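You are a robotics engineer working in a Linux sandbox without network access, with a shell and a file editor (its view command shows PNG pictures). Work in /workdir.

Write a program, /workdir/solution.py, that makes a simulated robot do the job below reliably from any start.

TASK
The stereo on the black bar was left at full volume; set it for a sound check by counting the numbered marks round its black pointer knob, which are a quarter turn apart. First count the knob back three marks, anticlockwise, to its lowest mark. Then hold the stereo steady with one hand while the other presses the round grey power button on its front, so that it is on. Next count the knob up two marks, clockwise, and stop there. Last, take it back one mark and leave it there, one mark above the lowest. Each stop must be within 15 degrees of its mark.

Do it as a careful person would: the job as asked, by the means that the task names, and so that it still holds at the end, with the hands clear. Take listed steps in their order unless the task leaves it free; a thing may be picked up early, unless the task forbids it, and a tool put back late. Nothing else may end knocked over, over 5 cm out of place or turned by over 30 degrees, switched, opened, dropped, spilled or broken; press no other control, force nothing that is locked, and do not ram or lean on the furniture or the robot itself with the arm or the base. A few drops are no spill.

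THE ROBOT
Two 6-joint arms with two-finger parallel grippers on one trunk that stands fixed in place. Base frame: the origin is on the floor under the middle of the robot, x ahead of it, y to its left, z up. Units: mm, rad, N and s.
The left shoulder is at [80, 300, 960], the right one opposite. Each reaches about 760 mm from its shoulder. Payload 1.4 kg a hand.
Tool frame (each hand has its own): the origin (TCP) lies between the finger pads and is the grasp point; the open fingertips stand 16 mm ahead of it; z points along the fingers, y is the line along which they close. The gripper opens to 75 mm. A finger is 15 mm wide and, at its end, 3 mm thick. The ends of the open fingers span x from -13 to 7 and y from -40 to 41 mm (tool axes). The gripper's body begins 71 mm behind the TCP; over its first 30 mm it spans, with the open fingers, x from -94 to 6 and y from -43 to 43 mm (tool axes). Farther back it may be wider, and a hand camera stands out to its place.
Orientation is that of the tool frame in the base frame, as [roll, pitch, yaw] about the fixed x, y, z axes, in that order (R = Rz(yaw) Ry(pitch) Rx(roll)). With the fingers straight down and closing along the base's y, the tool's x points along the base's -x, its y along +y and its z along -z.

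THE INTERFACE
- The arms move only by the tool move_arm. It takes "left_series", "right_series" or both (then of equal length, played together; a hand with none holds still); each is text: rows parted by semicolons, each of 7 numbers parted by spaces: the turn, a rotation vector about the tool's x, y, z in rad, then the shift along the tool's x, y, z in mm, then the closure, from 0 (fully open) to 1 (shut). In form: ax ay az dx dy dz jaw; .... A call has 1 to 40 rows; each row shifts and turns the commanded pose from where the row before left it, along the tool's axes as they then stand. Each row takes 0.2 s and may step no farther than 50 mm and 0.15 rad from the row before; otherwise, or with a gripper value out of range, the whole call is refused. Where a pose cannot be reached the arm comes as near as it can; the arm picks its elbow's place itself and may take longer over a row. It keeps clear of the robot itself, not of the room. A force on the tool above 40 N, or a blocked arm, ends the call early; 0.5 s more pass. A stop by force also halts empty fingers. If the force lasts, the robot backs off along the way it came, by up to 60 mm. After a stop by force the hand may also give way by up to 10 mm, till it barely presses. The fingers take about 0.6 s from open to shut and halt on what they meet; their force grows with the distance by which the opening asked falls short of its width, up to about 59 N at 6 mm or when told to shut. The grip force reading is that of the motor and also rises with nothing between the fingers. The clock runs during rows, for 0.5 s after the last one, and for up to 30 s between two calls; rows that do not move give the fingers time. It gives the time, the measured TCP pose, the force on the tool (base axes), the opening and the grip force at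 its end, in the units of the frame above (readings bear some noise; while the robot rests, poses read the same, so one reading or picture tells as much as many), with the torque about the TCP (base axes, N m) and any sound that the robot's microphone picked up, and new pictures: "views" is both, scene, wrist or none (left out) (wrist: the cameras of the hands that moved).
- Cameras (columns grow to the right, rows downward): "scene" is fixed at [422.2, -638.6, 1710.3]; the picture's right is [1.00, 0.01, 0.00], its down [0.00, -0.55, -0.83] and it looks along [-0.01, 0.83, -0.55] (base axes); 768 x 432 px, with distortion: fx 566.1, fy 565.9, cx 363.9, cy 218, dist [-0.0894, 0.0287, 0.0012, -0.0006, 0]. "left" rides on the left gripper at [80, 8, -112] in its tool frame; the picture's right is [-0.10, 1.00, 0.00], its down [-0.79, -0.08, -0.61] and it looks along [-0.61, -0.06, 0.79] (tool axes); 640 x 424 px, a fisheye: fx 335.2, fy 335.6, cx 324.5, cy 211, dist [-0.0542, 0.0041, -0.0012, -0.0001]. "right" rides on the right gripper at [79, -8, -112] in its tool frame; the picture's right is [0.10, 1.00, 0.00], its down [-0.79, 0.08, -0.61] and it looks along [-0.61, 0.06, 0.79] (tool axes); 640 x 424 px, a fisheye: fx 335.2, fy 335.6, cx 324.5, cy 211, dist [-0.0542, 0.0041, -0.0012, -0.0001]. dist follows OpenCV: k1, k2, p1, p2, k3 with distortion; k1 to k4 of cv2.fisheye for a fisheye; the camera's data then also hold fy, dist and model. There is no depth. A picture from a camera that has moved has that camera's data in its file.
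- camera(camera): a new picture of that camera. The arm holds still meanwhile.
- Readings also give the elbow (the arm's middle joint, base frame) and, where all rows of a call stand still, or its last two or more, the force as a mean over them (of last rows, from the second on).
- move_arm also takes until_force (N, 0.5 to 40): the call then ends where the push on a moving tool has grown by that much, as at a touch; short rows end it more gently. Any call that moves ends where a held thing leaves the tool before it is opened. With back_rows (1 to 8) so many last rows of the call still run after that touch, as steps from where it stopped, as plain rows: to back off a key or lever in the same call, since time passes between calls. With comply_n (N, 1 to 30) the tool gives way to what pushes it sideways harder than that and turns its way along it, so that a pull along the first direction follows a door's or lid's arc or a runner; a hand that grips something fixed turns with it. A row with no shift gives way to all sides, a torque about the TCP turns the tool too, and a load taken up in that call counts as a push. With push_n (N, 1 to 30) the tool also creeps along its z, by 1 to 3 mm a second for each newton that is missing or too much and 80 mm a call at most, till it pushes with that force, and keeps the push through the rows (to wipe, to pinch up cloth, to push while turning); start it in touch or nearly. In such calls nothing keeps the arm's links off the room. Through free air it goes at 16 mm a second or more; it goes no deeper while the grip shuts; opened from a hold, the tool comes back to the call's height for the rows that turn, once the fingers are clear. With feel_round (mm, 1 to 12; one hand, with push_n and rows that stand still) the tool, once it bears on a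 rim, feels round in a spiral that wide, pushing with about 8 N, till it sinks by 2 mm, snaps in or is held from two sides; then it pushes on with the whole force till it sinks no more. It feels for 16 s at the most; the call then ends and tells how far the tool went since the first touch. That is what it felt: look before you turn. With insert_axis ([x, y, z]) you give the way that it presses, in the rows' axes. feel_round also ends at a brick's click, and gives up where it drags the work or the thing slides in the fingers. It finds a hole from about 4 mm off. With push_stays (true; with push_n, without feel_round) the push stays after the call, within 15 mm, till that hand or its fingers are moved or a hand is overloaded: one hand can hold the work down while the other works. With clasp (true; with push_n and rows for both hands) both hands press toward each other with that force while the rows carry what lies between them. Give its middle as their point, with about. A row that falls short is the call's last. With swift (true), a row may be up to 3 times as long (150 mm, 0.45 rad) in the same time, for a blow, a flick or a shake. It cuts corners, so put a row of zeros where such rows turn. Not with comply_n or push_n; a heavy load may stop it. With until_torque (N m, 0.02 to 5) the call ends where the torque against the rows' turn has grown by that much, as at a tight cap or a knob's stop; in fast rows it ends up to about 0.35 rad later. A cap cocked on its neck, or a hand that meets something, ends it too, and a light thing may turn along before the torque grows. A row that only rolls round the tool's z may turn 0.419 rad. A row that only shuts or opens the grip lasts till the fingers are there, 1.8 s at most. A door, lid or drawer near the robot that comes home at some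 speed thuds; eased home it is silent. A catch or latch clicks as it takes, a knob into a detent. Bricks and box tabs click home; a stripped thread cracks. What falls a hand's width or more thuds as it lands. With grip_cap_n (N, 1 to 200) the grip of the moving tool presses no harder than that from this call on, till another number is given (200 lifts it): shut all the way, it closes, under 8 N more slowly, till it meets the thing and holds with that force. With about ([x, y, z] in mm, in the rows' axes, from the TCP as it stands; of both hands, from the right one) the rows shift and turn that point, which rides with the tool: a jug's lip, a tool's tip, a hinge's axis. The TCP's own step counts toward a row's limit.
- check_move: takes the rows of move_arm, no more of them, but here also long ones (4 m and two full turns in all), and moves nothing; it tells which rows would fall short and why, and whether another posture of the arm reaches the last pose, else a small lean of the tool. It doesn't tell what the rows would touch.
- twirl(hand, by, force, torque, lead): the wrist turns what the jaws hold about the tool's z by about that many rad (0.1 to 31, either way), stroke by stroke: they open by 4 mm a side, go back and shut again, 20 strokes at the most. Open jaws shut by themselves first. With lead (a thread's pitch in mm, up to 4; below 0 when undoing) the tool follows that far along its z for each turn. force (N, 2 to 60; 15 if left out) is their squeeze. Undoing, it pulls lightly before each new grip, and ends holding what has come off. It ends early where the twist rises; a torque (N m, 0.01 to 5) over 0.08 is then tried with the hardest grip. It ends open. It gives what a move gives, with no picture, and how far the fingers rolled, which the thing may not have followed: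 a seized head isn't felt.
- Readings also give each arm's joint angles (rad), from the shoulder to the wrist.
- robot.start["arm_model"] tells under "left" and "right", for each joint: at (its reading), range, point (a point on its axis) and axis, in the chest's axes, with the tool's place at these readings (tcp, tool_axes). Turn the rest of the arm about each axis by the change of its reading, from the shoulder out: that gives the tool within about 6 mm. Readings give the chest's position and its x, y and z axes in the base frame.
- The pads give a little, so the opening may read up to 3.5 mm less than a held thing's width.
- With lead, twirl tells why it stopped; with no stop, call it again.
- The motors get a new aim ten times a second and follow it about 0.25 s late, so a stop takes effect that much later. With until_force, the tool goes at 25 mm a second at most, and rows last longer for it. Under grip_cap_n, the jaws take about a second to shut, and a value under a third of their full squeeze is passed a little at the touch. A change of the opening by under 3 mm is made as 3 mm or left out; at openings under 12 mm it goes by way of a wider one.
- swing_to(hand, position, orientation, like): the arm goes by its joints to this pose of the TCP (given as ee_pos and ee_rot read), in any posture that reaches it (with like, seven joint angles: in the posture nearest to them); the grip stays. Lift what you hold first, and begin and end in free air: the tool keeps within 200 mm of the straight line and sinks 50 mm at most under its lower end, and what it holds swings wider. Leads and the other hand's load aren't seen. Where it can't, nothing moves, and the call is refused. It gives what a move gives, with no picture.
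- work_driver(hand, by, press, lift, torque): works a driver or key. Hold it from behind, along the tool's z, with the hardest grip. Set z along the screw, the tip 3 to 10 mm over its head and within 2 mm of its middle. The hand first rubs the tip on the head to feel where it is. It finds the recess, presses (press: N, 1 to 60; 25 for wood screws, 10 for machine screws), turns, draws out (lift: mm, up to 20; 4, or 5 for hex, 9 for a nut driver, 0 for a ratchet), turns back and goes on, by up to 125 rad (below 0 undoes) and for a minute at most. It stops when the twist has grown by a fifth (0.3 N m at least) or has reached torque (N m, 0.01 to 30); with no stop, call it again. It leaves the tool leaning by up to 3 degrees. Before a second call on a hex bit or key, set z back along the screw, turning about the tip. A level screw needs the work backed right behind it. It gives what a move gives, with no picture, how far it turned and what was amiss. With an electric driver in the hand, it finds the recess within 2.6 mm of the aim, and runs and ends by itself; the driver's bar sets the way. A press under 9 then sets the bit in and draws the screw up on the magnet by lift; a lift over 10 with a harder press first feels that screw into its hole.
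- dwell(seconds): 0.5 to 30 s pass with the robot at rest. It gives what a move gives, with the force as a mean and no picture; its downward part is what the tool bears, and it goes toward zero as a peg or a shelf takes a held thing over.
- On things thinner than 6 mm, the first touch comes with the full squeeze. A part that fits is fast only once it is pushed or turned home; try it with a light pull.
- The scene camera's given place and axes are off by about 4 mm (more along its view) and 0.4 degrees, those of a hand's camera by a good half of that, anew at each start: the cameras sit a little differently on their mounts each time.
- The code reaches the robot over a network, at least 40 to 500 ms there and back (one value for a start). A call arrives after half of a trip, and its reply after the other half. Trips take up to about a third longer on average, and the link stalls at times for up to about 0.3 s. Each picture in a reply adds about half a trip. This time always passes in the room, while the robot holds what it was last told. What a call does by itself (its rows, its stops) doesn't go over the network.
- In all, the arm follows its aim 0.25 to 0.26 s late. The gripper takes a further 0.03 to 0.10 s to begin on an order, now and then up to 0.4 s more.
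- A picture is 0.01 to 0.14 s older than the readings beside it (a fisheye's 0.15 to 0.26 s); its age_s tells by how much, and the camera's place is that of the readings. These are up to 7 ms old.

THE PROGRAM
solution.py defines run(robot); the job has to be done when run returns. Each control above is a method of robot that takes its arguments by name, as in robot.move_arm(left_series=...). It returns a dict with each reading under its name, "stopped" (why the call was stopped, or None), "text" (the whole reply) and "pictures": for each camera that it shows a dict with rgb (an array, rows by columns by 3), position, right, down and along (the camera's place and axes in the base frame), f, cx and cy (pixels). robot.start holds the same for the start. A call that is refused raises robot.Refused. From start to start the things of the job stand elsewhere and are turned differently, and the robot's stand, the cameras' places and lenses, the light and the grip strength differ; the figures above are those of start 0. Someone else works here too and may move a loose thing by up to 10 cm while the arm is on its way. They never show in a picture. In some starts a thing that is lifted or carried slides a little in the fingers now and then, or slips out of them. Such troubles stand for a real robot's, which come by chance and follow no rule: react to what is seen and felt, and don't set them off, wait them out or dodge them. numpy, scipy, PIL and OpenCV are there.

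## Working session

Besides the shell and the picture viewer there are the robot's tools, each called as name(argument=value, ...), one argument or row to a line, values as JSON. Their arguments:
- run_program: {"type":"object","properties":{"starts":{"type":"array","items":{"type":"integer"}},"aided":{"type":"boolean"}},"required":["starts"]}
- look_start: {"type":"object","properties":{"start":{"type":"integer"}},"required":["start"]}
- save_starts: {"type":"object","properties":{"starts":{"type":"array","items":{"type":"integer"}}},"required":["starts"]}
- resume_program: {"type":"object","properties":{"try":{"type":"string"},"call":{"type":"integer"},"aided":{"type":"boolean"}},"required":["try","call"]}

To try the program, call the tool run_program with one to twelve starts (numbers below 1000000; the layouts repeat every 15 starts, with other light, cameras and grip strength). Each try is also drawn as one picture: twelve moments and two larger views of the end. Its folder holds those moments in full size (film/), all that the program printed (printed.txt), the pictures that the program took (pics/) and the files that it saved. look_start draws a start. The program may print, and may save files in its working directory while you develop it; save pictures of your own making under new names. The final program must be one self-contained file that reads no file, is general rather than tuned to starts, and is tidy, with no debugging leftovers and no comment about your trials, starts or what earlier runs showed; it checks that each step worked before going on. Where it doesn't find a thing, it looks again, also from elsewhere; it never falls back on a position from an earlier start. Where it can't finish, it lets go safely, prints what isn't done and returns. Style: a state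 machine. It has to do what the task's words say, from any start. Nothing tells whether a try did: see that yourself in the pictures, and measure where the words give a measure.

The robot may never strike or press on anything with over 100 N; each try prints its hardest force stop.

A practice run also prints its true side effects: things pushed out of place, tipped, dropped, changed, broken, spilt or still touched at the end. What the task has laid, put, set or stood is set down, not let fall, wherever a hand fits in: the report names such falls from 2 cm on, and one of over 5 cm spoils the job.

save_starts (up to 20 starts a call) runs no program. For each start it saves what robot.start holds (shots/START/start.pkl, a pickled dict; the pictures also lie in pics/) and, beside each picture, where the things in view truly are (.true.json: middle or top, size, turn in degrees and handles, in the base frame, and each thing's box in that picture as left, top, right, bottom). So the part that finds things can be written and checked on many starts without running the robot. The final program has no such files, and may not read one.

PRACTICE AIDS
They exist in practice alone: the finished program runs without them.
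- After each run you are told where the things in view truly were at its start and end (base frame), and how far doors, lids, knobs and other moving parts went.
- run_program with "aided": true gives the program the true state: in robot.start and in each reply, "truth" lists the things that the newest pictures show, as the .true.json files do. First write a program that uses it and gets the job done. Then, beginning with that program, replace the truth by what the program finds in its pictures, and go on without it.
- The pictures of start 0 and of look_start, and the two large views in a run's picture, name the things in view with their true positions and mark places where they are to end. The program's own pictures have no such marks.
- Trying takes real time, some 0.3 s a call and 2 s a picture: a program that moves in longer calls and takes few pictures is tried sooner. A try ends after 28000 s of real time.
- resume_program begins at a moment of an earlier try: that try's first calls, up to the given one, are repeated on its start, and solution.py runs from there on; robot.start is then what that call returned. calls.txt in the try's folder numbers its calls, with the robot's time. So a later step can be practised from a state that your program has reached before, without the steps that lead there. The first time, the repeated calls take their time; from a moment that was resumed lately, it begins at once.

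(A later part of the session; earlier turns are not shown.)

```bash
cd /workdir; python3 -c "
import cv2,numpy as np
a=cv2.imread('shots/0/pics/000_scene.png')[190:370,340:560]
b=cv2.imread('shots/14/pics/000_scene.png')[120:300,320:540]
f=lambda im:(255*(cv2.resize(im,None,fx=4,fy=4,interpolation=cv2.INTER_CUBIC)/255.)**0.6).astype(np.uint8)
cv2.imwrite('dev/z.png',np.hstack([f(a),f(b)]))
a=cv2.imread('shots/5/pics/000_scene.png')[110:290,140:330]
b=cv2.imread('shots/8/pics/000_scene.png')[250:430,280:470]
c=cv2.imread('shots/12/pics/000_scene.png')[240:420,300:490]
f=lambda im:(255*(cv2.resize(im,None,fx=3,fy=3,interpolation=cv2.INTER_CUBIC)/255.)**0.5).astype(np.uint8)
cv2.imwrite('dev/z2.png',np.hstack([f(a),f(b),f(c)]))
"; cat shots/2/pics/000_scene.true.json
```

```text
{"time_s": 0.0, "things": [{"name": "stereo volume knob", "centre": [546.0, -206.0, 1094.0], "handles": [[539.0, -206.0, 1094.0]], "moves": "turns", "axis": [1.0, 0.02, 0.02], "pivot": [554.0, -206.0, 1094.0], "now": 270.0, "shut_open": [0.0, 270.0], "box": [454, 226, 473, 247]}, {"name": "stereo", "centre": [682.0, -59.0, 1097.0], "size": [400.0, 260.0, 124.0], "yaw": -89.0, "tilt": 2, "foot_top_z": [1029.0, 1165.0], "box": [353, 87, 564, 263]}, {"name": "stereo power button", "centre": [546.0, 98.0, 1080.0], "handles": [[542.0, 98.0, 1080.0]], "moves": "slides", "axis": [1.0, 0.02, 0.02], "now": -0.0, "shut_open": [0.0, 3.0], "box": [359, 159, 367, 168]}, {"name": "stereo rewind button", "centre": [549.0, -82.0, 1067.0], "handles": [[546.0, -82.0, 1067.0]], "moves": "slides", "axis": [1.0, 0.02, 0.02], "now": -0.0, "shut_open": [0.0, 3.0], "box": [414, 204, 426, 215]}, {"name": "stereo play button", "centre": [548.0, -22.0, 1066.0], "handles": [[545.0, -22.0, 1066.0]], "moves": "slides", "axis":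 [1.0, 0.02, 0.02], "now": -0.0, "shut_open": [0.0, 3.0], "box": [394, 189, 406, 201]}, {"name": "loudspeaker", "centre": [670.0, 500.0, 1135.0], "size": [170.0, 150.0, 200.0], "yaw": -90.0, "tilt": 0, "foot_top_z": [1035.0, 1235.0], "box": [255, 8, 340, 105]}, {"name": "stereo tape lid", "centre": [625.0, -59.0, 1165.0], "handles": [[570.0, -60.0, 1164.0]], "moves": "turns", "axis": [-0.02, 1.0, -0.01], "pivot": [678.0, -58.0, 1166.0], "now": -0.0, "shut_open": [0.0, 100.0], "box": [404, 130, 479, 182]}]}
```

View /workdir/dev/z.png

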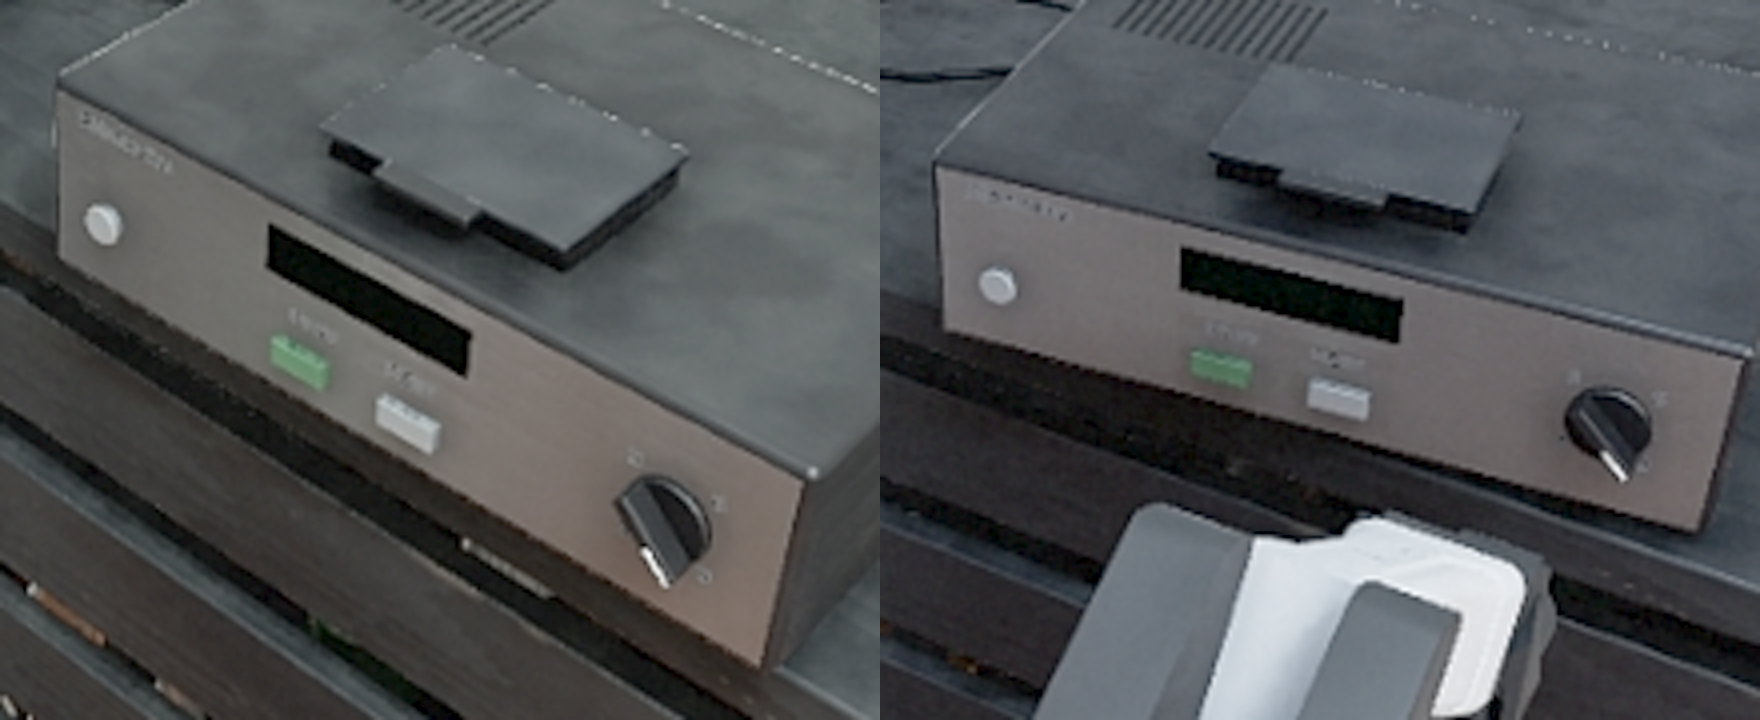

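View /workdir/dev/z2.png

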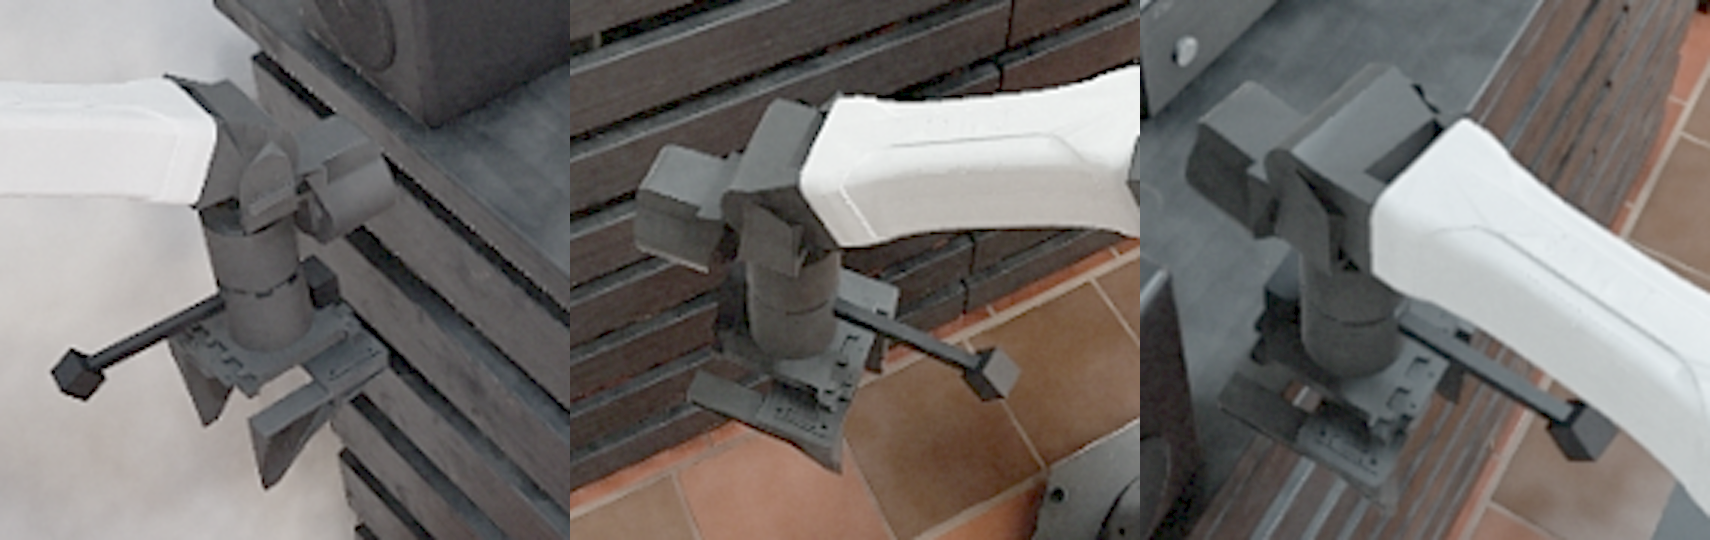

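```bash
cd /workdir; cat > dev/kin.py <<'EOF'
import numpy as np
from scipy.spatial.transform import Rotation as Rot

def rotv(v):
    return Rot.from_rotvec(v).as_matrix()
def rpy(a):
    return Rot.from_euler('xyz', a).as_matrix()
def to_rpy(R):
    return Rot.from_matrix(R).as_euler('xyz')
def unit(v):
    v=np.asarray(v,float); return v/np.linalg.norm(v)
def skew(a):
    return np.array([[0,-a[2],a[1]],[a[2],0,-a[0]],[-a[1],a[0],0]])

class Arm:
    def __init__(s, start, hand):
        m=start['arm_model'][hand]
        s.idx=[i for i,a in enumerate(m['axis']) if np.linalg.norm(a)>0.5]
        C=np.array(start['chest axes']).T; c=np.array(start['chest position'])
        s.at=np.array(m['at'])[s.idx]
        s.ax=np.array([C@unit(m['axis'][i]) for i in s.idx])
        s.pt=np.array([C@m['point'][i]+c for i in s.idx])
        s.rng=np.array(m['range'])[s.idx]
        s.p0=C@m['tcp']+c
        U,_,V=np.linalg.svd(C@np.array(m['tool_axes']).T); s.R0=U@V
        s.K=[skew(a) for a in s.ax]; s.K2=[k@k for k in s.K]
    def fk(s,q,full=False):
        R=np.eye(3); t=np.zeros(3); A=[];P=[]
        for i in range(6):
            A.append(R@s.ax[i]); P.append(R@s.pt[i]+t)
            d=q[i]-s.at[i]
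            Ri=np.eye(3)+np.sin(d)*s.K[i]+(1-np.cos(d))*s.K2[i]
            t=t+R@(s.pt[i]-Ri@s.pt[i]); R=R@Ri
        if full: return R@s.p0+t,R@s.R0,np.array(A),np.array(P)
        return R@s.p0+t,R@s.R0
    def ik(s,p,R,q,n=40,margin=0.03):
        q=np.array(q,float)
        for _ in range(n):
            pc,Rc,A,P=s.fk(q,True)
            e=np.r_[(p-pc)/200,Rot.from_matrix(R@Rc.T).as_rotvec()]
            if np.abs(e).max()<1e-3: return q,True
            J=np.vstack([np.cross(A,pc-P).T/200,A.T])
            dq=np.linalg.solve(J.T@J+1e-3*np.eye(6),J.T@e)
            dq*=min(1,0.5/np.abs(dq).max())
            q=np.clip(q+dq,s.rng[:,0]+margin,s.rng[:,1]-margin)
        return q,False
EOF
python3 -c "
import sys; sys.path.insert(0,'dev')
from kin import *
import pickle
d=pickle.load(open('shots/0/start.pkl','rb'))
for h in ('left','right'):
  a=Arm(d,h)
  p,R,A,P=a.fk(np.zeros(6)+[0,0,0,0,np.pi/2,0],True); print(h,p.round(1),R.round(2),A.round(3),P.round(1),sep='\n')
  for s in range(15):
    e=pickle.load(open(f'shots/{s}/start.pkl','rb'))
    q=np.array(e[h+'_joint angles'])[a.idx]
    p,R=a.fk(q); print(s,q,(p-e[h+'_ee_pos']).round(1),Rot.from_matrix(R@rpy(e[h+'_ee_rot']).T).as_rotvec().round(3), e['chest position'])
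"

```

```text
left
[  64.1  300.  1709.3]
[[ 1.  0. -0.]
 [-0.  1.  0.]
 [ 0. -0.  1.]]
[[ 0.  0. -1.]
 [ 0.  1.  0.]
 [ 0.  1. -0.]
 [ 0.  1.  0.]
 [-1.  0.  0.]
 [ 0. -0. -1.]]
[[  60.1  300.   919.1]
 [  80.1  300.   960. ]
 [  80.1  300.  1224. ]
 [  20.2  299.9 1469. ]
 [ -19.4  300.  1543. ]
 [  20.2  300.1 1578.3]]
0 [ 0.005 -0.367  1.937  1.07   1.58  -0.003] [0.  0.2 0.5] [ 0.    -0.001  0.002] [0.1, 0.0, 960.0]
1 [-0.005  0.464  1.628  1.044  1.576 -0.005] [ 0.2 -0.2 -0.2] [-0.    -0.001 -0.   ] [-0.1, -0.0, 960.0]
2 [ 0.005  0.463  1.616  1.063  1.578 -0.005] [ 0.5  0.2 -0.2] [ 0.001 -0.002  0.001] [0.1, -0.0, 959.9]
3 [-0.005  0.466  1.63   1.044  1.564 -0.005] [0.  0.  0.2] [-0.  0.  0.] [-0.1, -0.1, 960.0]
4 [-0.005  0.463  1.599  1.084  1.576 -0.005] [ 0.2  0.1 -0.2] [-0.  0.  0.] [0.1, 0.1, 960.1]
5 [ 0.005  0.468  1.628  1.044  1.574 -0.005] [-0.1  0.  -0.4] [-0.     0.002  0.003] [-0.0, -0.1, 959.9]
6 [ 0.005  0.082  1.539  1.52   1.578 -0.003] [ 0.3 -0.2  0.4] [-0.    -0.003  0.001] [0.1, 0.0, 960.0]
7 [ 0.005  0.086  1.527  1.529  1.576 -0.005] [ 0.2 -0.2 -0.1] [-0.    -0.002  0.001] [0.1, -0.1, 960.2]
8 [ 0.003  0.466  1.628  1.044  1.566 -0.005] [0.3 0.5 0.3] [-0.    -0.001  0.001] [0.0, 0.1, 960.1]
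9 [0.192 0.134 2.073 0.934 1.564 0.19 ] [ 0.4 -0.3  0. ] [-0.     0.001 -0.   ] [-0.1, -0.0, 959.9]
10 [-0.003  0.134  2.056  0.96   1.576 -0.005] [ 0.3 -0.4 -0.2] [ 0.002 -0.001 -0.   ] [-0.2, 0.0, 960.0]
11 [ 0.     0.466  1.625  1.047  1.576 -0.003] [ 0.5 -0.1  0.2] [-0.    -0.002  0.002] [-0.1, 0.1, 959.9]
12 [0.192 0.079 1.536 1.527 1.564 0.19 ] [-0.2  0.1 -0.4] [ 0.    -0.    -0.002] [-0.0, -0.0, 960.0]
13 [ 2.000e-03  1.380e-01  2.063e+00  9.350e-01  1.566e+00 -5.000e-03] [0.4 0.3 0. ] [ 0.001 -0.001 -0.   ] [0.1, -0.0, 959.8]
14 [-0.003  0.138  2.065  0.937  1.576 -0.005] [-0.2 -0.3 -0.1] [-0.     0.002 -0.003] [-0.0, -0.1, 960.1]
right
[  63.9 -300.  1709.4]
[[ 1.  0. -0.]
 [-0.  1.  0.]
 [ 0. -0.  1.]]
[[ 0.  0.  1.]
 [ 0.  1.  0.]
 [ 0.  1.  0.]
 [ 0.  1.  0.]
 [ 1. -0.  0.]
 [-0.  0.  1.]]
[[  60.1 -300.   919.1]
 [  80.1 -300.   960. ]
 [  80.1 -299.9 1224. ]
 [  20.  -300.  1469. ]
 [ -19.5 -300.  1543. ]
 [  20.  -300.  1578.3]]
0 [-0.005  0.468  1.628  1.049  1.578 -0.005] [ 0.4 -0.   0.2] [-0.001 -0.001 -0.   ] [0.1, 0.0, 960.0]
1 [ 0.     0.469  1.628  1.058  1.578 -0.005] [ 0.6 -0.4  0.1] [-0.001 -0.001  0.   ] [-0.1, -0.0, 960.0]
2 [ 0.005  0.466  1.618  1.058  1.566 -0.003] [ 0.2  0.  -0.1] [-0.001 -0.001 -0.001] [0.1, -0.0, 959.9]
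3 [ 0.005  0.469  1.628  1.038  1.566 -0.003] [ 0.1 -0.   0. ] [-0.001  0.    -0.001] [-0.1, -0.1, 960.0]
4 [ 0.005  0.468  1.628  1.042  1.562 -0.005] [-0.1  0.1 -0.2] [ 0.     0.001 -0.001] [0.1, 0.1, 960.1]
5 [ 0.005  0.468  1.628  1.038  1.564 -0.005] [ 0.6 -0.1  0.4] [ 0.001 -0.002 -0.001] [-0.0, -0.1, 959.9]
6 [ 0.005 -0.368  1.937  1.07   1.567 -0.003] [-0.1 -0.2 -0.1] [ 0.     0.001 -0.002] [0.1, 0.0, 960.0]
7 [-0.632  0.023  1.583  1.527  1.581 -0.628] [0.4 0.1 0. ] [ 0.    -0.001 -0.   ] [0.1, -0.1, 960.2]
8 [-0.003 -0.367  1.937  1.073  1.564 -0.003] [0.5 0.5 0.1] [-0.    -0.001  0.001] [0.0, 0.1, 960.1]
9 [ 0.003  0.466  1.63   1.049  1.578 -0.005] [-0.1 -0.5  0.4] [-0.001  0.    -0.001] [-0.1, -0.0, 959.9]
10 [ 2.000e-03  1.380e-01  2.065e+00  9.320e-01  1.564e+00 -5.000e-03] [0.4 0.2 0. ] [ 0.    -0.002  0.001] [-0.2, 0.0, 960.0]
11 [0.19  0.133 2.072 0.93  1.574 0.19 ] [ 0.2 -0.   0.1] [-0.    -0.    -0.002] [-0.1, 0.1, 959.9]
12 [-0.63   0.023  1.583  1.529  1.567 -0.628] [0.1 0.2 0.1] [ 0.001 -0.001  0.002] [-0.0, -0.0, 960.0]
13 [-0.003  0.14   2.065  0.935  1.566 -0.005] [ 0.2  0.2 -0.2] [-0.001  0.     0.   ] [0.1, -0.0, 959.8]
14 [ 0.     0.136  2.065  0.932  1.564 -0.005] [ 0.2 -0.1  0.3] [ 0.    -0.002 -0.001] [-0.0, -0.1, 960.1]
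```

```bash
cd /workdir; cat > dev/base.py <<'EOF'
import numpy as np, pickle, time
import cv2
from scipy.spatial.transform import Rotation as Rot

def rotv(v):
    return Rot.from_rotvec(v).as_matrix()
def rpy(a):
    return Rot.from_euler('xyz', a).as_matrix()
def to_rpy(R):
    return Rot.from_matrix(R).as_euler('xyz')
def unit(v):
    v=np.asarray(v,float); return v/np.linalg.norm(v)
Z=np.array([0,0,1.])
def tool_R(N,tilt,cone=0):
    z=np.cos(tilt)*N-np.sin(tilt)*Z; x=-np.cos(tilt)*Z-np.sin(tilt)*N
    return rotv(N*cone)@np.column_stack([x,np.cross(z,x),z])
def truth_of(r):
    t=r.get('truth')
    if isinstance(t,dict): t=t.get('things',t)
    return t
def pose(r,h):
    return np.array(r[h+'_ee_pos']),rpy(r[h+'_ee_rot'])
def rows_between(p0,R0,p1,R1,jaw,step=30,turn=0.12,extra=0):
    w=Rot.from_matrix(R0.T@R1).as_rotvec()
    n=int(max(1,np.ceil(np.linalg.norm(p1-p0)/step),np.ceil(np.linalg.norm(w)/turn)))
    out=[]
    for i in range(n):
        Ri=R0@rotv(w*i/n)
        out.append(np.r_[w/n,Ri.T@(p1-p0)/n,jaw])
    out+= [np.r_[np.zeros(6),jaw]]*extra
    return out
def txt(rows):
    return '; '.join(' '.join('%.5f'%v for v in r) for r in rows)
EOF
cat dev/base.py > solution.py; cat >> solution.py <<'EOF'
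def run(robot):
    r=robot.start
    T=truth_of(r); print(type(r['truth']), str(r['truth'])[:300])
    T={t['name']:t for t in T}
    k=T['stereo volume knob']; N=unit(k['axis']); K=np.array(k['pivot']); U=np.cross(N,Z)
    log=[]
    def show(tag,r,h='right'):
        print(tag,r['clock'],r[h+'_ee_pos'],r[h+'_ee_rot'],r[h+'_joint angles'],r[h+'_wrist_force'],r[h+'_moment'],r['stopped'])
    for h,y in (('right',-300),('left',300)):
        r=robot.swing_to(hand=h,position=[300,y,1100],orientation=list(to_rpy(tool_R(np.array([1.,0,0]),0.8))))
        show('ready',r,h); print(r['text'])
    for i,(d,tilt,cone,du) in enumerate([(150,0.6,0,0),(150,0.6,0,-100),(100,0.6,0,-50),(80,0.6,0,0),(40,0.6,0,0),(40,0.6,0.78,0),(40,0.6,-0.78,0),(40,0.2,0,0),(60,1.0,0,0)]):
        p=K-N*d+U*du; R=tool_R(N,tilt,cone)
        try:
            r=robot.swing_to(hand='right',position=list(p),orientation=list(to_rpy(R)))
        except robot.Refused as e:
            print('refused',e); continue
        print('want',p.round(1),to_rpy(R).round(3)); show(i,r)
        r=robot.move_arm(right_series=txt([np.zeros(7)]*2),views='both' if i in (4,5,6) else 'wrist'); show(i,r)
        log.append(r)
    r=robot.camera(camera='right'); print(r.keys()); print(r['text'])
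    pickle.dump(log,open('log.pkl','wb'))
EOF
```

```text
(no output)
```

run_program(
  starts=[4],
  aided=true,
)

```text
start 4: the program ran to its end; ended at 19 s after 20 calls; force stops 0; side effects: none; picture: runs/002_start4/film.png
truly, at the start (base frame, mm): stereo volume knob middle [621.0, -126.0, 1095.0], turned to 270.0 degrees (shut 0.0, open 270.0); stereo middle [741.0, 34.0, 1097.0], turned -83.0 degrees; stereo power button middle [589.0, 177.0, 1085.0], slid to -0.0 (shut 0.0, open 3.0); stereo play button middle [603.0, 58.0, 1070.0], slid to -0.0 (shut 0.0, open 3.0); stereo rewind button middle [611.0, -2.0, 1070.0], slid to -0.0 (shut 0.0, open 3.0); loudspeaker middle [670.0, 500.0, 1135.0], turned -90.0 degrees
truly, at the end (base frame, mm): stereo volume knob middle [621.0, -126.0, 1095.0], turned to 270.0 degrees (shut 0.0, open 270.0); stereo middle [741.0, 34.0, 1097.0], turned -83.0 degrees; stereo power button middle [589.0, 177.0, 1085.0], slid to -0.0 (shut 0.0, open 3.0); stereo rewind button middle [611.0, -2.0, 1070.0], slid to -0.0 (shut 0.0, open 3.0); stereo play button middle [604.0, 58.0, 1070.0], slid to -0.0 (shut 0.0, open 3.0); stereo tape lid middle [686.0, 27.0, 1167.0], turned to -0.0 degrees (shut 0.0, open 100.0); speaker lead middle [930.0, -332.0, 1040.0]; loudspeaker middle [670.0, 500.0, 1135.0], turned -90.0 degrees
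truly, parts that move: stereo volume knob turns from 0 (shut) to 270 (open) degrees: 270 at the start, 270 to 270 on the way, 270 at the end; stereo power button slides from 0 (shut) to 3 (open) mm: -0 at the start, -0 to -0 on the way, -0 at the end; stereo play button slides from 0 (shut) to 3 (open) mm: -0 at the start, -0 to -0 on the way, -0 at the end; stereo rewind button slides from 0 (shut) to 3 (open) mm: -0 at the start, -0 to -0 on the way, -0 at the end; stereo tape lid turns from 0 (shut) to 100 (open) degrees: -0 at the start, -0 to -0 on the way, -0 at the end
09, 0.06] None
want [ 468.1  -43.8 1095. ] [-3.142  0.971 -3.021]
1 6.0 [467.1, -44.9, 1096.7] [3.129, 0.972, -3.025] [0.682, 0.216, 0.0, 1.372, 0.656, 2.018, 0.342] [-4.4, -5.1, -5.1] [0.1, -0.04, 0.12] None
1 6.9 [466.3, -43.7, 1096.7] [3.129, 0.972, -3.023] [0.684, 0.216, 0.0, 1.372, 0.656, 2.018, 0.342] [-3.1, -2.9, -2.5] [0.05, -0.04, 0.1] None
want [ 523.7  -87.4 1095. ] [-3.142  0.971 -3.021]
2 7.8 [520.5, -88.9, 1094.8] [3.141, 0.963, -3.027] [0.515, 0.298, 0.0, 1.281, 0.637, 1.895, 0.236] [-6.7, -2.6, -4.5] [0.0, -0.01, -0.04] None
2 8.8 [521.0, -89.6, 1095.0] [3.141, 0.965, -3.028] [0.513, 0.298, 0.0, 1.281, 0.637, 1.897, 0.237] [-4.4, -3.0, -2.6] [0.02, 0.0, -0.07] None
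want [ 549.6 -134.6 1095. ] [-3.142  0.971 -3.021]
3 9.7 [545.7, -136.5, 1094.2] [-3.141, 0.96, -3.026] [0.382, 0.305, 0.0, 1.278, 0.618, 1.789, 0.155] [-4.6, -1.5, -3.0] [-0.04, 0.06, -0.07] None
3 10.8 [546.2, -137.2, 1094.3] [-3.141, 0.96, -3.028] [0.38, 0.305, 0.0, 1.276, 0.618, 1.789, 0.155] [-5.2, -1.9, -2.7] [-0.05, 0.03, -0.09] None
want [ 589.3 -129.8 1095. ] [-3.142  0.971 -3.021]
4 11.7 [587.6, -129.6, 1099.6] [3.131, 0.979, -3.034] [0.361, 0.482, 0.0, 1.019, 0.675, 1.77, 0.143] [-9.6, -3.0, -6.4] [0.05, -0.12, -0.05] None
4 12.7 [587.6, -129.6, 1099.7] [3.131, 0.979, -3.034] [0.361, 0.482, 0.0, 1.019, 0.674, 1.77, 0.143] [-6.8, -1.1, -3.2] [0.06, -0.04, -0.05] None
want [ 589.3 -129.8 1095. ] [2.089 0.627 2.463]
5 13.8 [592.4, -131.1, 1090.9] [2.103, 0.627, 2.466] [0.15, 0.384, 0.0, 1.375, 0.269, 1.196, 0.695] [10.0, 1.4, 4.9] [-0.13, 0.09, -0.03] None
5 14.8 [591.9, -130.7, 1090.9] [2.1, 0.625, 2.466] [0.15, 0.382, 0.0, 1.381, 0.265, 1.194, 0.696] [5.0, 0.6, 1.7] [-0.04, 0.05, 0.0] None
want [ 589.3 -129.8 1095. ] [-2.089  0.627 -2.222]
6 16.0 [588.6, -129.8, 1093.4] [-2.1, 0.63, -2.225] [0.545, 0.592, 0.0, 1.018, 0.565, 2.342, -0.421] [-9.3, -6.2, -5.2] [0.16, -0.04, 0.03] None
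6 17.0 [588.4, -128.9, 1094.3] [-2.1, 0.632, -2.224] [0.546, 0.592, 0.0, 1.018, 0.565, 2.34, -0.421] [-4.4, -2.4, -2.6] [0.09, -0.03, 0.04] None
want [ 589.3 -129.8 1095. ] [-3.142  1.371 -3.021]
7 18.3 [591.5, -129.0, 1091.9] [-3.119, 1.363, -2.997] [0.384, 0.253, 0.0, 1.679, -0.147, 1.827, 0.051] [6.0, 2.7, 2.4] [-0.05, 0.12, -0.05] None
7 19.2 [591.5, -129.0, 1091.7] [-3.115, 1.361, -2.993] [0.384, 0.253, 0.0, 1.679, -0.147, 1.827, 0.051] [4.2, 2.1, 1.3] [-0.02, 0.05, 0.02] None
refused it found no way there; nothing moved
dict_keys(['stopped', 'text', 'taken', 'truth', 'pictures'])
taken
```

```bash
cd /workdir; ls runs/002_start4 runs/002_start4/pics; head -c 3500 runs/002_start4/printed.txt; cat runs/002_start4/calls.txt | cut -c1-200
```

```text
runs/002_start4:
calls.txt
film
film.png
log.pkl
pics
printed.txt
solution.py

runs/002_start4/pics:
000_left.json
000_left.png
000_right.json
000_right.png
000_scene.json
000_scene.png
004_right.json
004_right.png
007_right.json
007_right.png
009_right.json
009_right.png
011_right.json
011_right.png
014_right.json
014_right.png
014_scene.json
014_scene.png
016_right.json
016_right.png
016_scene.json
016_scene.png
018_right.json
018_right.png
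018_scene.json
018_scene.png
020_right.json
020_right.png
022_right.json
022_right.png
<class 'list'> [{'name': 'stereo volume knob', 'centre': [621.0, -126.0, 1095.0], 'handles': [[614.0, -127.0, 1095.0]], 'moves': 'turns', 'axis': [0.99, 0.12, 0.0], 'pivot': [629.0, -125.0, 1095.0], 'now': 270.0, 'shut_open': [0.0, 270.0]}, {'name': 'stereo', 'centre': [741.0, 34.0, 1097.0], 'size': [400.0, 260.0,
ready 1.4 [301.7, -300.0, 1100.1] [3.138, 0.771, 3.14] [-0.002, -0.548, 0.0, 1.873, 1.044, 1.567, 0.0] [1.6, 1.7, 3.9] [-0.02, 0.02, -0.03] None
clock: 1.4
left_ee_pos: [397.1, 302.8, 893.6]
left_ee_rot: [3.135, -0.003, -3.142]
left_wrist_force: [0.7, -0.2, 0.3]
left_moment: [0.01, -0.01, 0.0]
left_width: 75.1
left_grasp_force: 0.1
left_joint angles: [-0.005, 0.463, 0.0, 1.599, 1.084, 1.578, -0.005]
left_elbow: [197.9, 301.1, 1195.8]
right_ee_pos: [301.7, -300.0, 1100.1]
right_ee_rot: [3.138, 0.771, 3.14]
right_wrist_force: [1.6, 1.7, 3.9]
right_moment: [-0.02, 0.02, -0.03]
right_width: 75.1
right_grasp_force: 0.1
right_joint angles: [-0.002, -0.548, 0.0, 1.873, 1.044, 1.567, 0.0]
right_elbow: [-58.2, -300.1, 1185.0]
chest position: [0.1, 0.1, 960.1]
chest axes: [[1.0, -0.0001, 0.0], [0.0001, 1.0, 0.0], [0.0, 0.0, 1.0]]
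ready 2.9 [305.2, 300.3, 1097.7] [3.141, 0.782, 3.14] [-0.003, -0.548, 0.0, 1.89, 1.018, 1.567, -0.003] [-0.7, -0.7, -2.9] [0.04, -0.1, 0.03] None
clock: 2.9
left_ee_pos: [305.2, 300.3, 1097.7]
left_ee_rot: [3.141, 0.782, 3.14]
left_wrist_force: [-0.7, -0.7, -2.9]
left_moment: [0.04, -0.1, 0.03]
left_width: 75.1
left_grasp_force: 0.0
left_joint angles: [-0.003, -0.548, 0.0, 1.89, 1.018, 1.567, -0.003]
left_elbow: [-58.0, 300.0, 1184.8]
right_ee_pos: [301.6, -299.9, 1100.1]
right_ee_rot: [3.14, 0.771, 3.14]
right_wrist_force: [1.2, 0.1, 1.4]
right_moment: [0.0, -0.04, -0.02]
right_width: 75.1
right_grasp_force: 0.1
right_joint angles: [0.0, -0.548, 0.0, 1.873, 1.045, 1.569, 0.0]
right_elbow: [-58.2, -300.1, 1185.0]
chest position: [-0.0, 0.1, 960.1]
chest axes: [[1.0, 0.0001, 0.0], [-0.0001, 1.0, 0.0], [0.0, 0.0, 1.0]]
want [ 480.1 -143.  1095. ] [-3.142  0.971 -3.021]
0 4.0 [476.9, -144.0, 1092.2] [-3.135, 0.96, -3.007] [0.435, 0.038, 0.0, 1.599, 0.567, 1.822, 0.176] [-5.3, -2.8, -4.6] [-0.03, 0.06, 0.12] None
0 5.0 [477.1, -144.0, 1092.6] [-3.136, 0.96, -3.007] [0.433, 0.038, 0.0, 1.597, 0.569, 1.82, 0.176] [-2.7, -1.5, -2.2] [-0.04, 0.09, 0.06] None
want [ 468.1  -43.8 1095. ] [-3.142  0.971 -3.021]
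1 6.0 [467.1, -44.9, 1096.7] [3.129, 0.972, -3.025] [0.682, 0.216, 0.0, 1.372, 0.656, 2.018, 0.342] [-4.4, -5.1, -5.1] [0.1, -0.04, 0.12] None
1 6.9 [466.3, -43.7, 1096.7] [3.129, 0.972, -3.023] [0.684, 0.216, 0.0, 1.372, 0.656, 2.018, 0.342] [-3.1, -2.9, -2.5] [0.05, -0.04, 0.1] None
want [ 523.7  -87.4 1095. ] [-3.142  0.971 -3.021]
2 7.8 [520.5, -88.9, 1094.8] [3.141, 0.963, -3.027] [0.515, 0.298, 0.0, 1.281, 0.637, 1.895, 0.236] [-6.7, -2.6, -4.5] [0.0, -0.01, -0.04] None
2 8.8 [521.0, -89.6, 1095.0] [3.141, 0.965, -3.028] [0.513, 0.298, 0.0, 1.281, 0.637, 1.897, 0.237] [-4.4, -3.0, -2.6] [0.02, 0.0, -0.07] None
want [ 549.6 -134.6 1095. ] [-3.142  0.971 -3.021]
3 9.7 [545.7, -136.5, 1094.2] [-3.141, 0.96, -3.026] [0.382, 0.305, 0.0, 1.278, 0.618, 1.789, 0.155] [-4.6, -1.5, -3.0] [-0.04, 0.06, -0.07] None
3 10.8 [546.2, -137.2, 1094.3] [-3.141, 0.96, -3.028] [0.38, 0.305, 0.0, 1.276, 0.618, 1.789, 0.155] [-5.2, -1.9, -2.7] [-0.05, 0.03, -0.09] None
want [ 589.3 -129.8 1095. ] [-3.142  0.971 -3.021]
4 11.7 [587.6, -129.6, 1099.6] [3.131, 0.979, -3.034] [0.361, 0.482, 0.0, 1.019, 0.675, 1.77, 0.143] [-9.6, -3.0,1 1.4 s swing_to
2 2.9 s swing_to
3 4.0 s swing_to
4 5.0 s move_arm
5 6.0 s swing_to
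6 6.9 s move_arm
7 7.8 s swing_to
8 8.8 s move_arm
9 9.7 s swing_to
10 10.8 s move_arm
11 11.7 s swing_to
12 12.7 s move_arm
13 13.8 s swing_to
14 14.8 s move_arm
15 16.0 s swing_to
16 17.0 s move_arm
17 18.3 s swing_to
18 19.2 s move_arm
19 19.4 s camera
```

View /workdir/runs/002_start4/film.png

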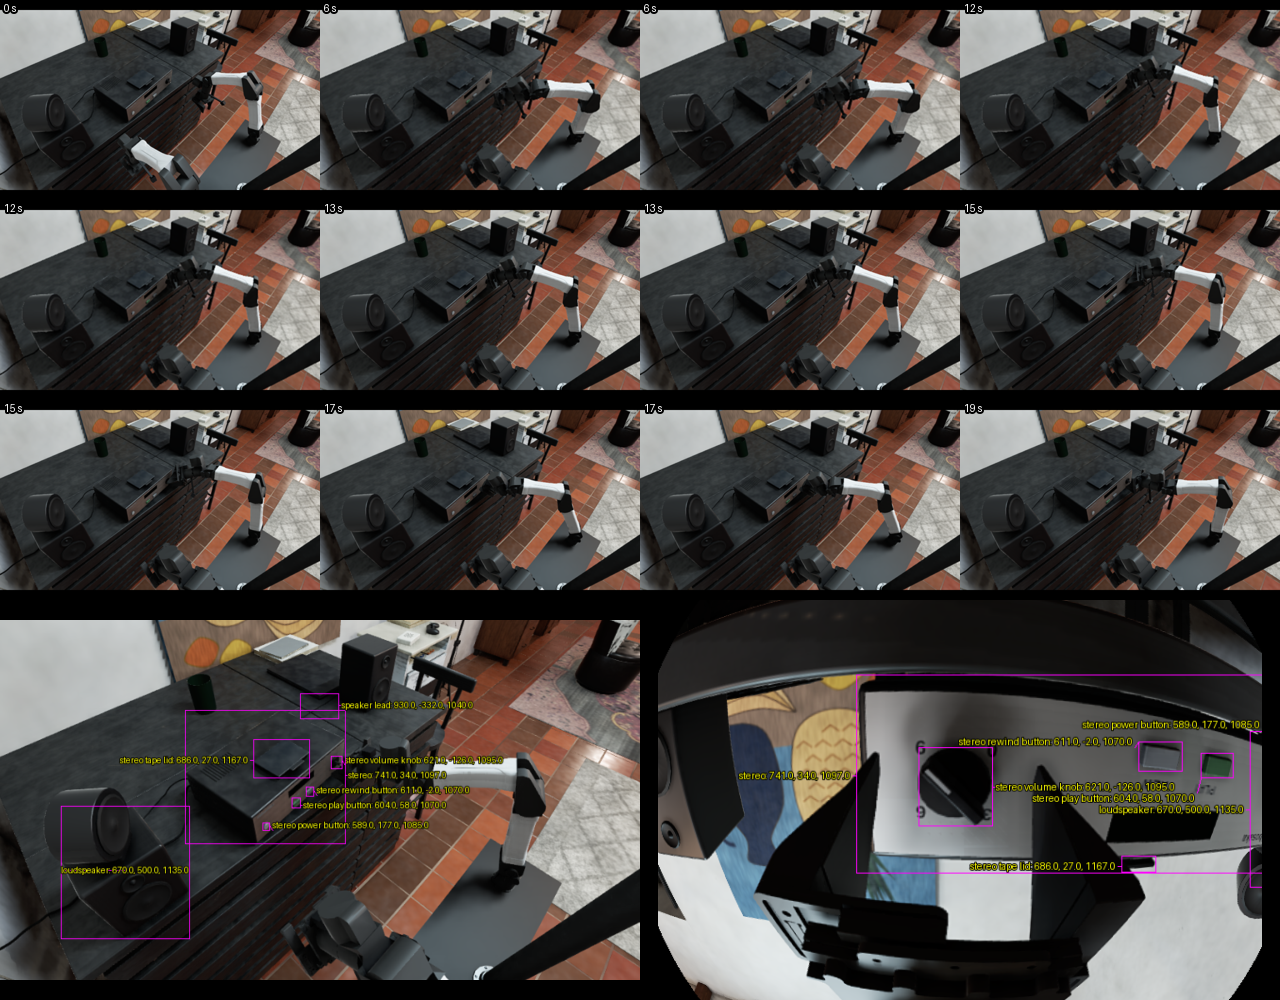

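```bash
cd /workdir; python3 -c "
import cv2,numpy as np
ims=[cv2.imread(f'runs/002_start4/pics/{n:03d}_right.png')[::-1,::-1] for n in (4,7,9,11,14,16,18,20)]
ims=[(255*(i/255.)**0.7).astype(np.uint8) for i in ims]
cv2.imwrite('dev/z.png',np.vstack([np.hstack(ims[i:i+2]) for i in (0,2)]))
cv2.imwrite('dev/z2.png',np.vstack([np.hstack(ims[i:i+2]) for i in (4,6)]))
"
```

```text
(no output)
```

View /workdir/dev/z.png

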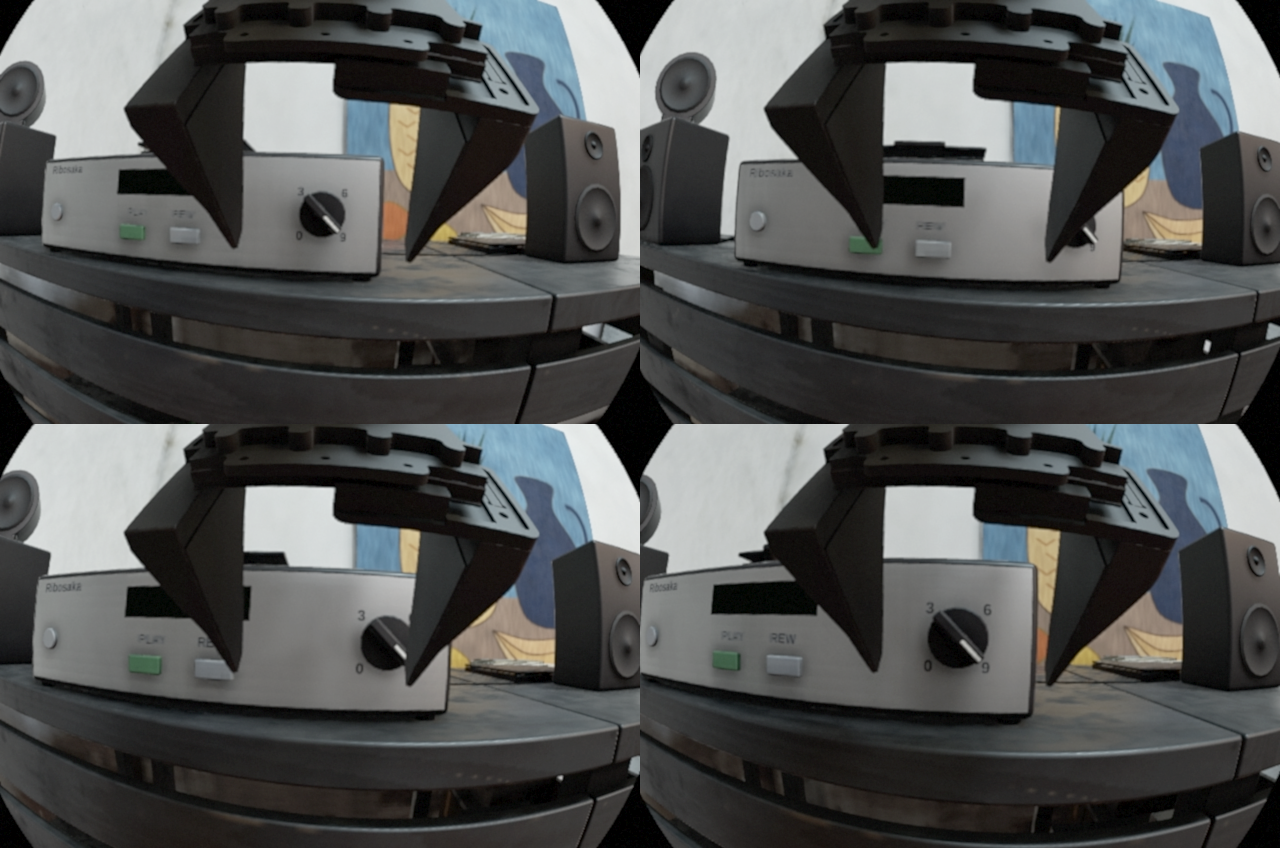

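View /workdir/dev/z2.png

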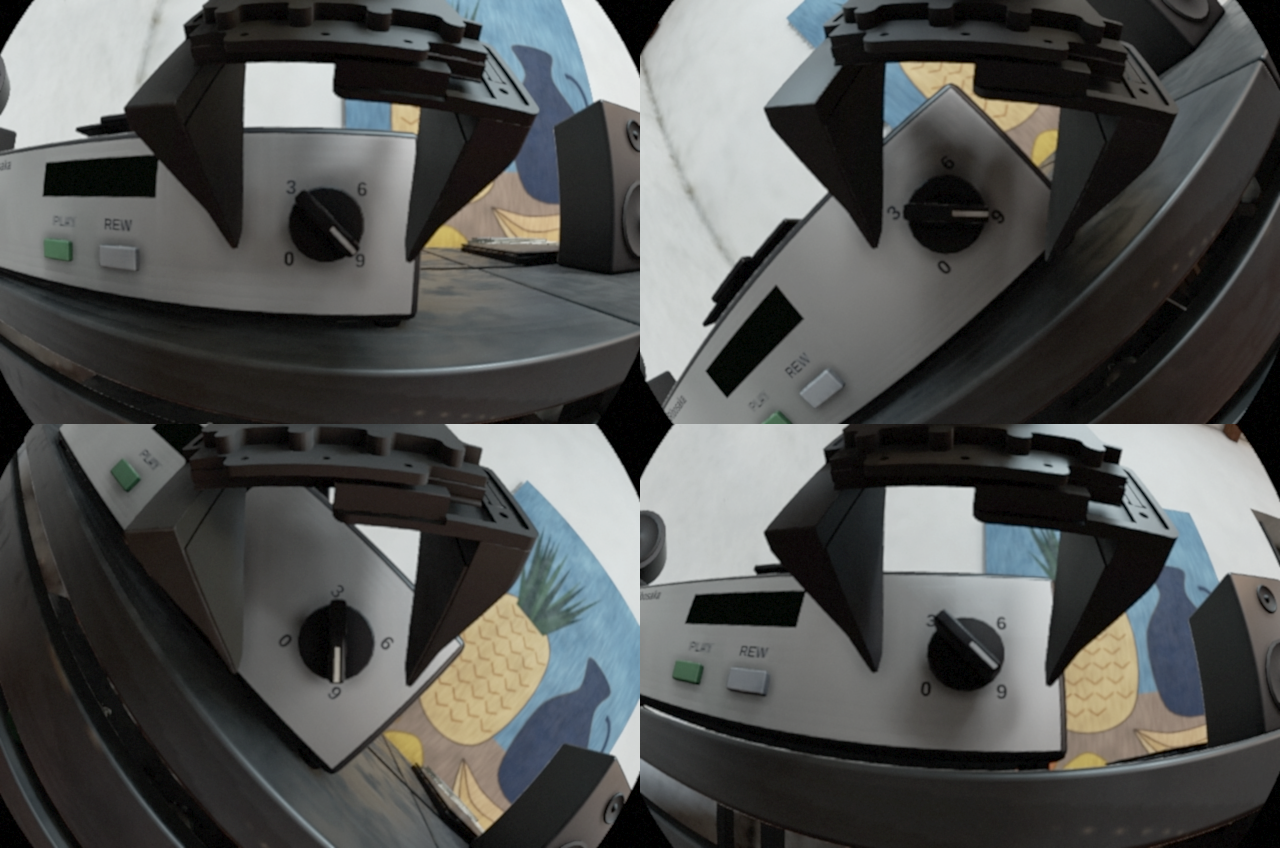

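```bash
cd /workdir; cat > dev/vis.py <<'EOF'
import numpy as np, cv2, json
from scipy.spatial.transform import Rotation as Rot
Z=np.array([0,0,1.])
def load(path):
    p=json.load(open(path+'.json')); p['rgb']=cv2.imread(path+'.png')[:,:,::-1].copy()
    for k in ('position','right','down','along','dist'): p[k]=np.array(p[k])
    return p
def cam_R(p):
    U,_,V=np.linalg.svd(np.column_stack([p['right'],p['down'],p['along']])); return U@V
def proj_cam(p,X):
    d=p['dist']
    if p['model']=='fisheye':
        r=np.hypot(X[...,0],X[...,1])+1e-9; t=np.arctan2(r,X[...,2]); t2=t*t
        s=t*(1+t2*(d[0]+t2*(d[1]+t2*(d[2]+t2*d[3]))))/r
        x,y=X[...,0]*s,X[...,1]*s
    else:
        a,b=X[...,0]/X[...,2],X[...,1]/X[...,2]; r2=a*a+b*b
        s=1+r2*(d[0]+r2*(d[1]+r2*d[4]))
        x=a*s+2*d[2]*a*b+d[3]*(r2+2*a*a); y=b*s+d[2]*(r2+2*b*b)+2*d[3]*a*b
    return np.stack([p['f']*x+p['cx'],p['fy']*y+p['cy']],-1)
def proj(p,X):
    return proj_cam(p,(X-p['position'])@cam_R(p))
def rectify(p,Rc,tc,u0,u1,z0,z1,n=0,s=3):
    u,z=np.meshgrid(np.arange(u0,u1,1/s),np.arange(z1,z0,-1/s))
    X=np.stack([u,np.full_like(u,n),z],-1)@Rc.T+tc
    m=proj_cam(p,X).astype(np.float32)
    return cv2.remap(p['rgb'],m[...,0],m[...,1],cv2.INTER_CUBIC)
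def grid(im,u0,u1,z0,z1,s,step=10):
    im=im.copy()
    for u in range(int(np.ceil(u0/step))*step,int(u1),step):
        x=int((u-u0)*s); cv2.line(im,(x,0),(x,8),(255,255,0),1)
        if u%(2*step)==0: cv2.putText(im,str(u),(x-12,20),0,0.35,(255,255,0),1)
    for z in range(int(np.ceil(z0/step))*step,int(z1),step):
        y=int((z1-z)*s); cv2.line(im,(0,y),(8,y),(255,255,0),1); cv2.putText(im,str(z),(10,y+4),0,0.35,(255,255,0),1)
    return im
EOF
cat > dev/t1.py <<'EOF'
import sys; sys.path.insert(0,'dev')
from vis import *
from scipy.optimize import least_squares
# hand-picked points (pictures shown turned by 180 degrees)
pts={4:[(322,213),(184,235),(131,232),(56,211)],11:[(958-640,638-424),(784-640,665-424),(726-640,661-424),(652-640,636-424)]}
M=np.array([[145,-3,-2],[20,-7,-27],[-40,-7,-27],[-160,-7,-12.]])
yaw=np.radians(-83.05); Rs=Rot.from_euler('z',yaw).as_matrix(); ts=np.array([741,34,1097])+Rs@[0,-130,0]
out=[]
for n,P in pts.items():
    p=load(f'runs/002_start4/pics/{n:03d}_right'); P=np.array([639,423])-np.array(P,float)
    Rc0=cam_R(p).T@Rs; tc0=cam_R(p).T@(ts-p['position'])
    print(proj_cam(p,M@Rc0.T+tc0)-P)
    f=lambda x:np.r_[(proj_cam(p,(M@Rc0.T+tc0+x[3:])@Rot.from_rotvec(x[:3]).as_matrix().T)-P).ravel(),x[:3]*10,x[3:]*0.2]
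    x=least_squares(f,np.zeros(6)).x; print(np.degrees(x[:3]),x[3:],f(x)[:8].round(1))
    D=Rot.from_rotvec(x[:3]).as_matrix()
    im=rectify(p,D@Rc0,D@(tc0+x[3:]),-220,220,-75,80,0,4)
    out.append(grid((255*(im/255.)**0.7).astype(np.uint8),-220,220,-75,80,4))
cv2.imwrite('dev/z.png',np.vstack(out)[:,:,::-1])
EOF
python3 dev/t1.py
```

```text
[[ -5.44618904 -12.31265066]
 [ -5.20524622  -5.20557187]
 [ -7.05027685  -1.29493008]
 [ -9.39312154   2.00300733]]
[-2.05233735  1.97342124 -2.58484446] [-4.9316537  -0.27063809 -1.89330514] [-0.1 -0.1  0.7 -0.2 -0.2  0.7 -0.5 -0.4]
[[ -1.85287411 -11.59332182]
 [ -2.47044722  -3.27195726]
 [ -4.58339231   1.87566479]
 [ -8.32993142   5.47121688]]
[-2.09518479  2.10158184 -2.56243404] [-6.57720364 -0.56772471 -0.14116183] [ 0.   0.2  0.4 -0.9  0.1  0.8 -0.5 -0.1]
```

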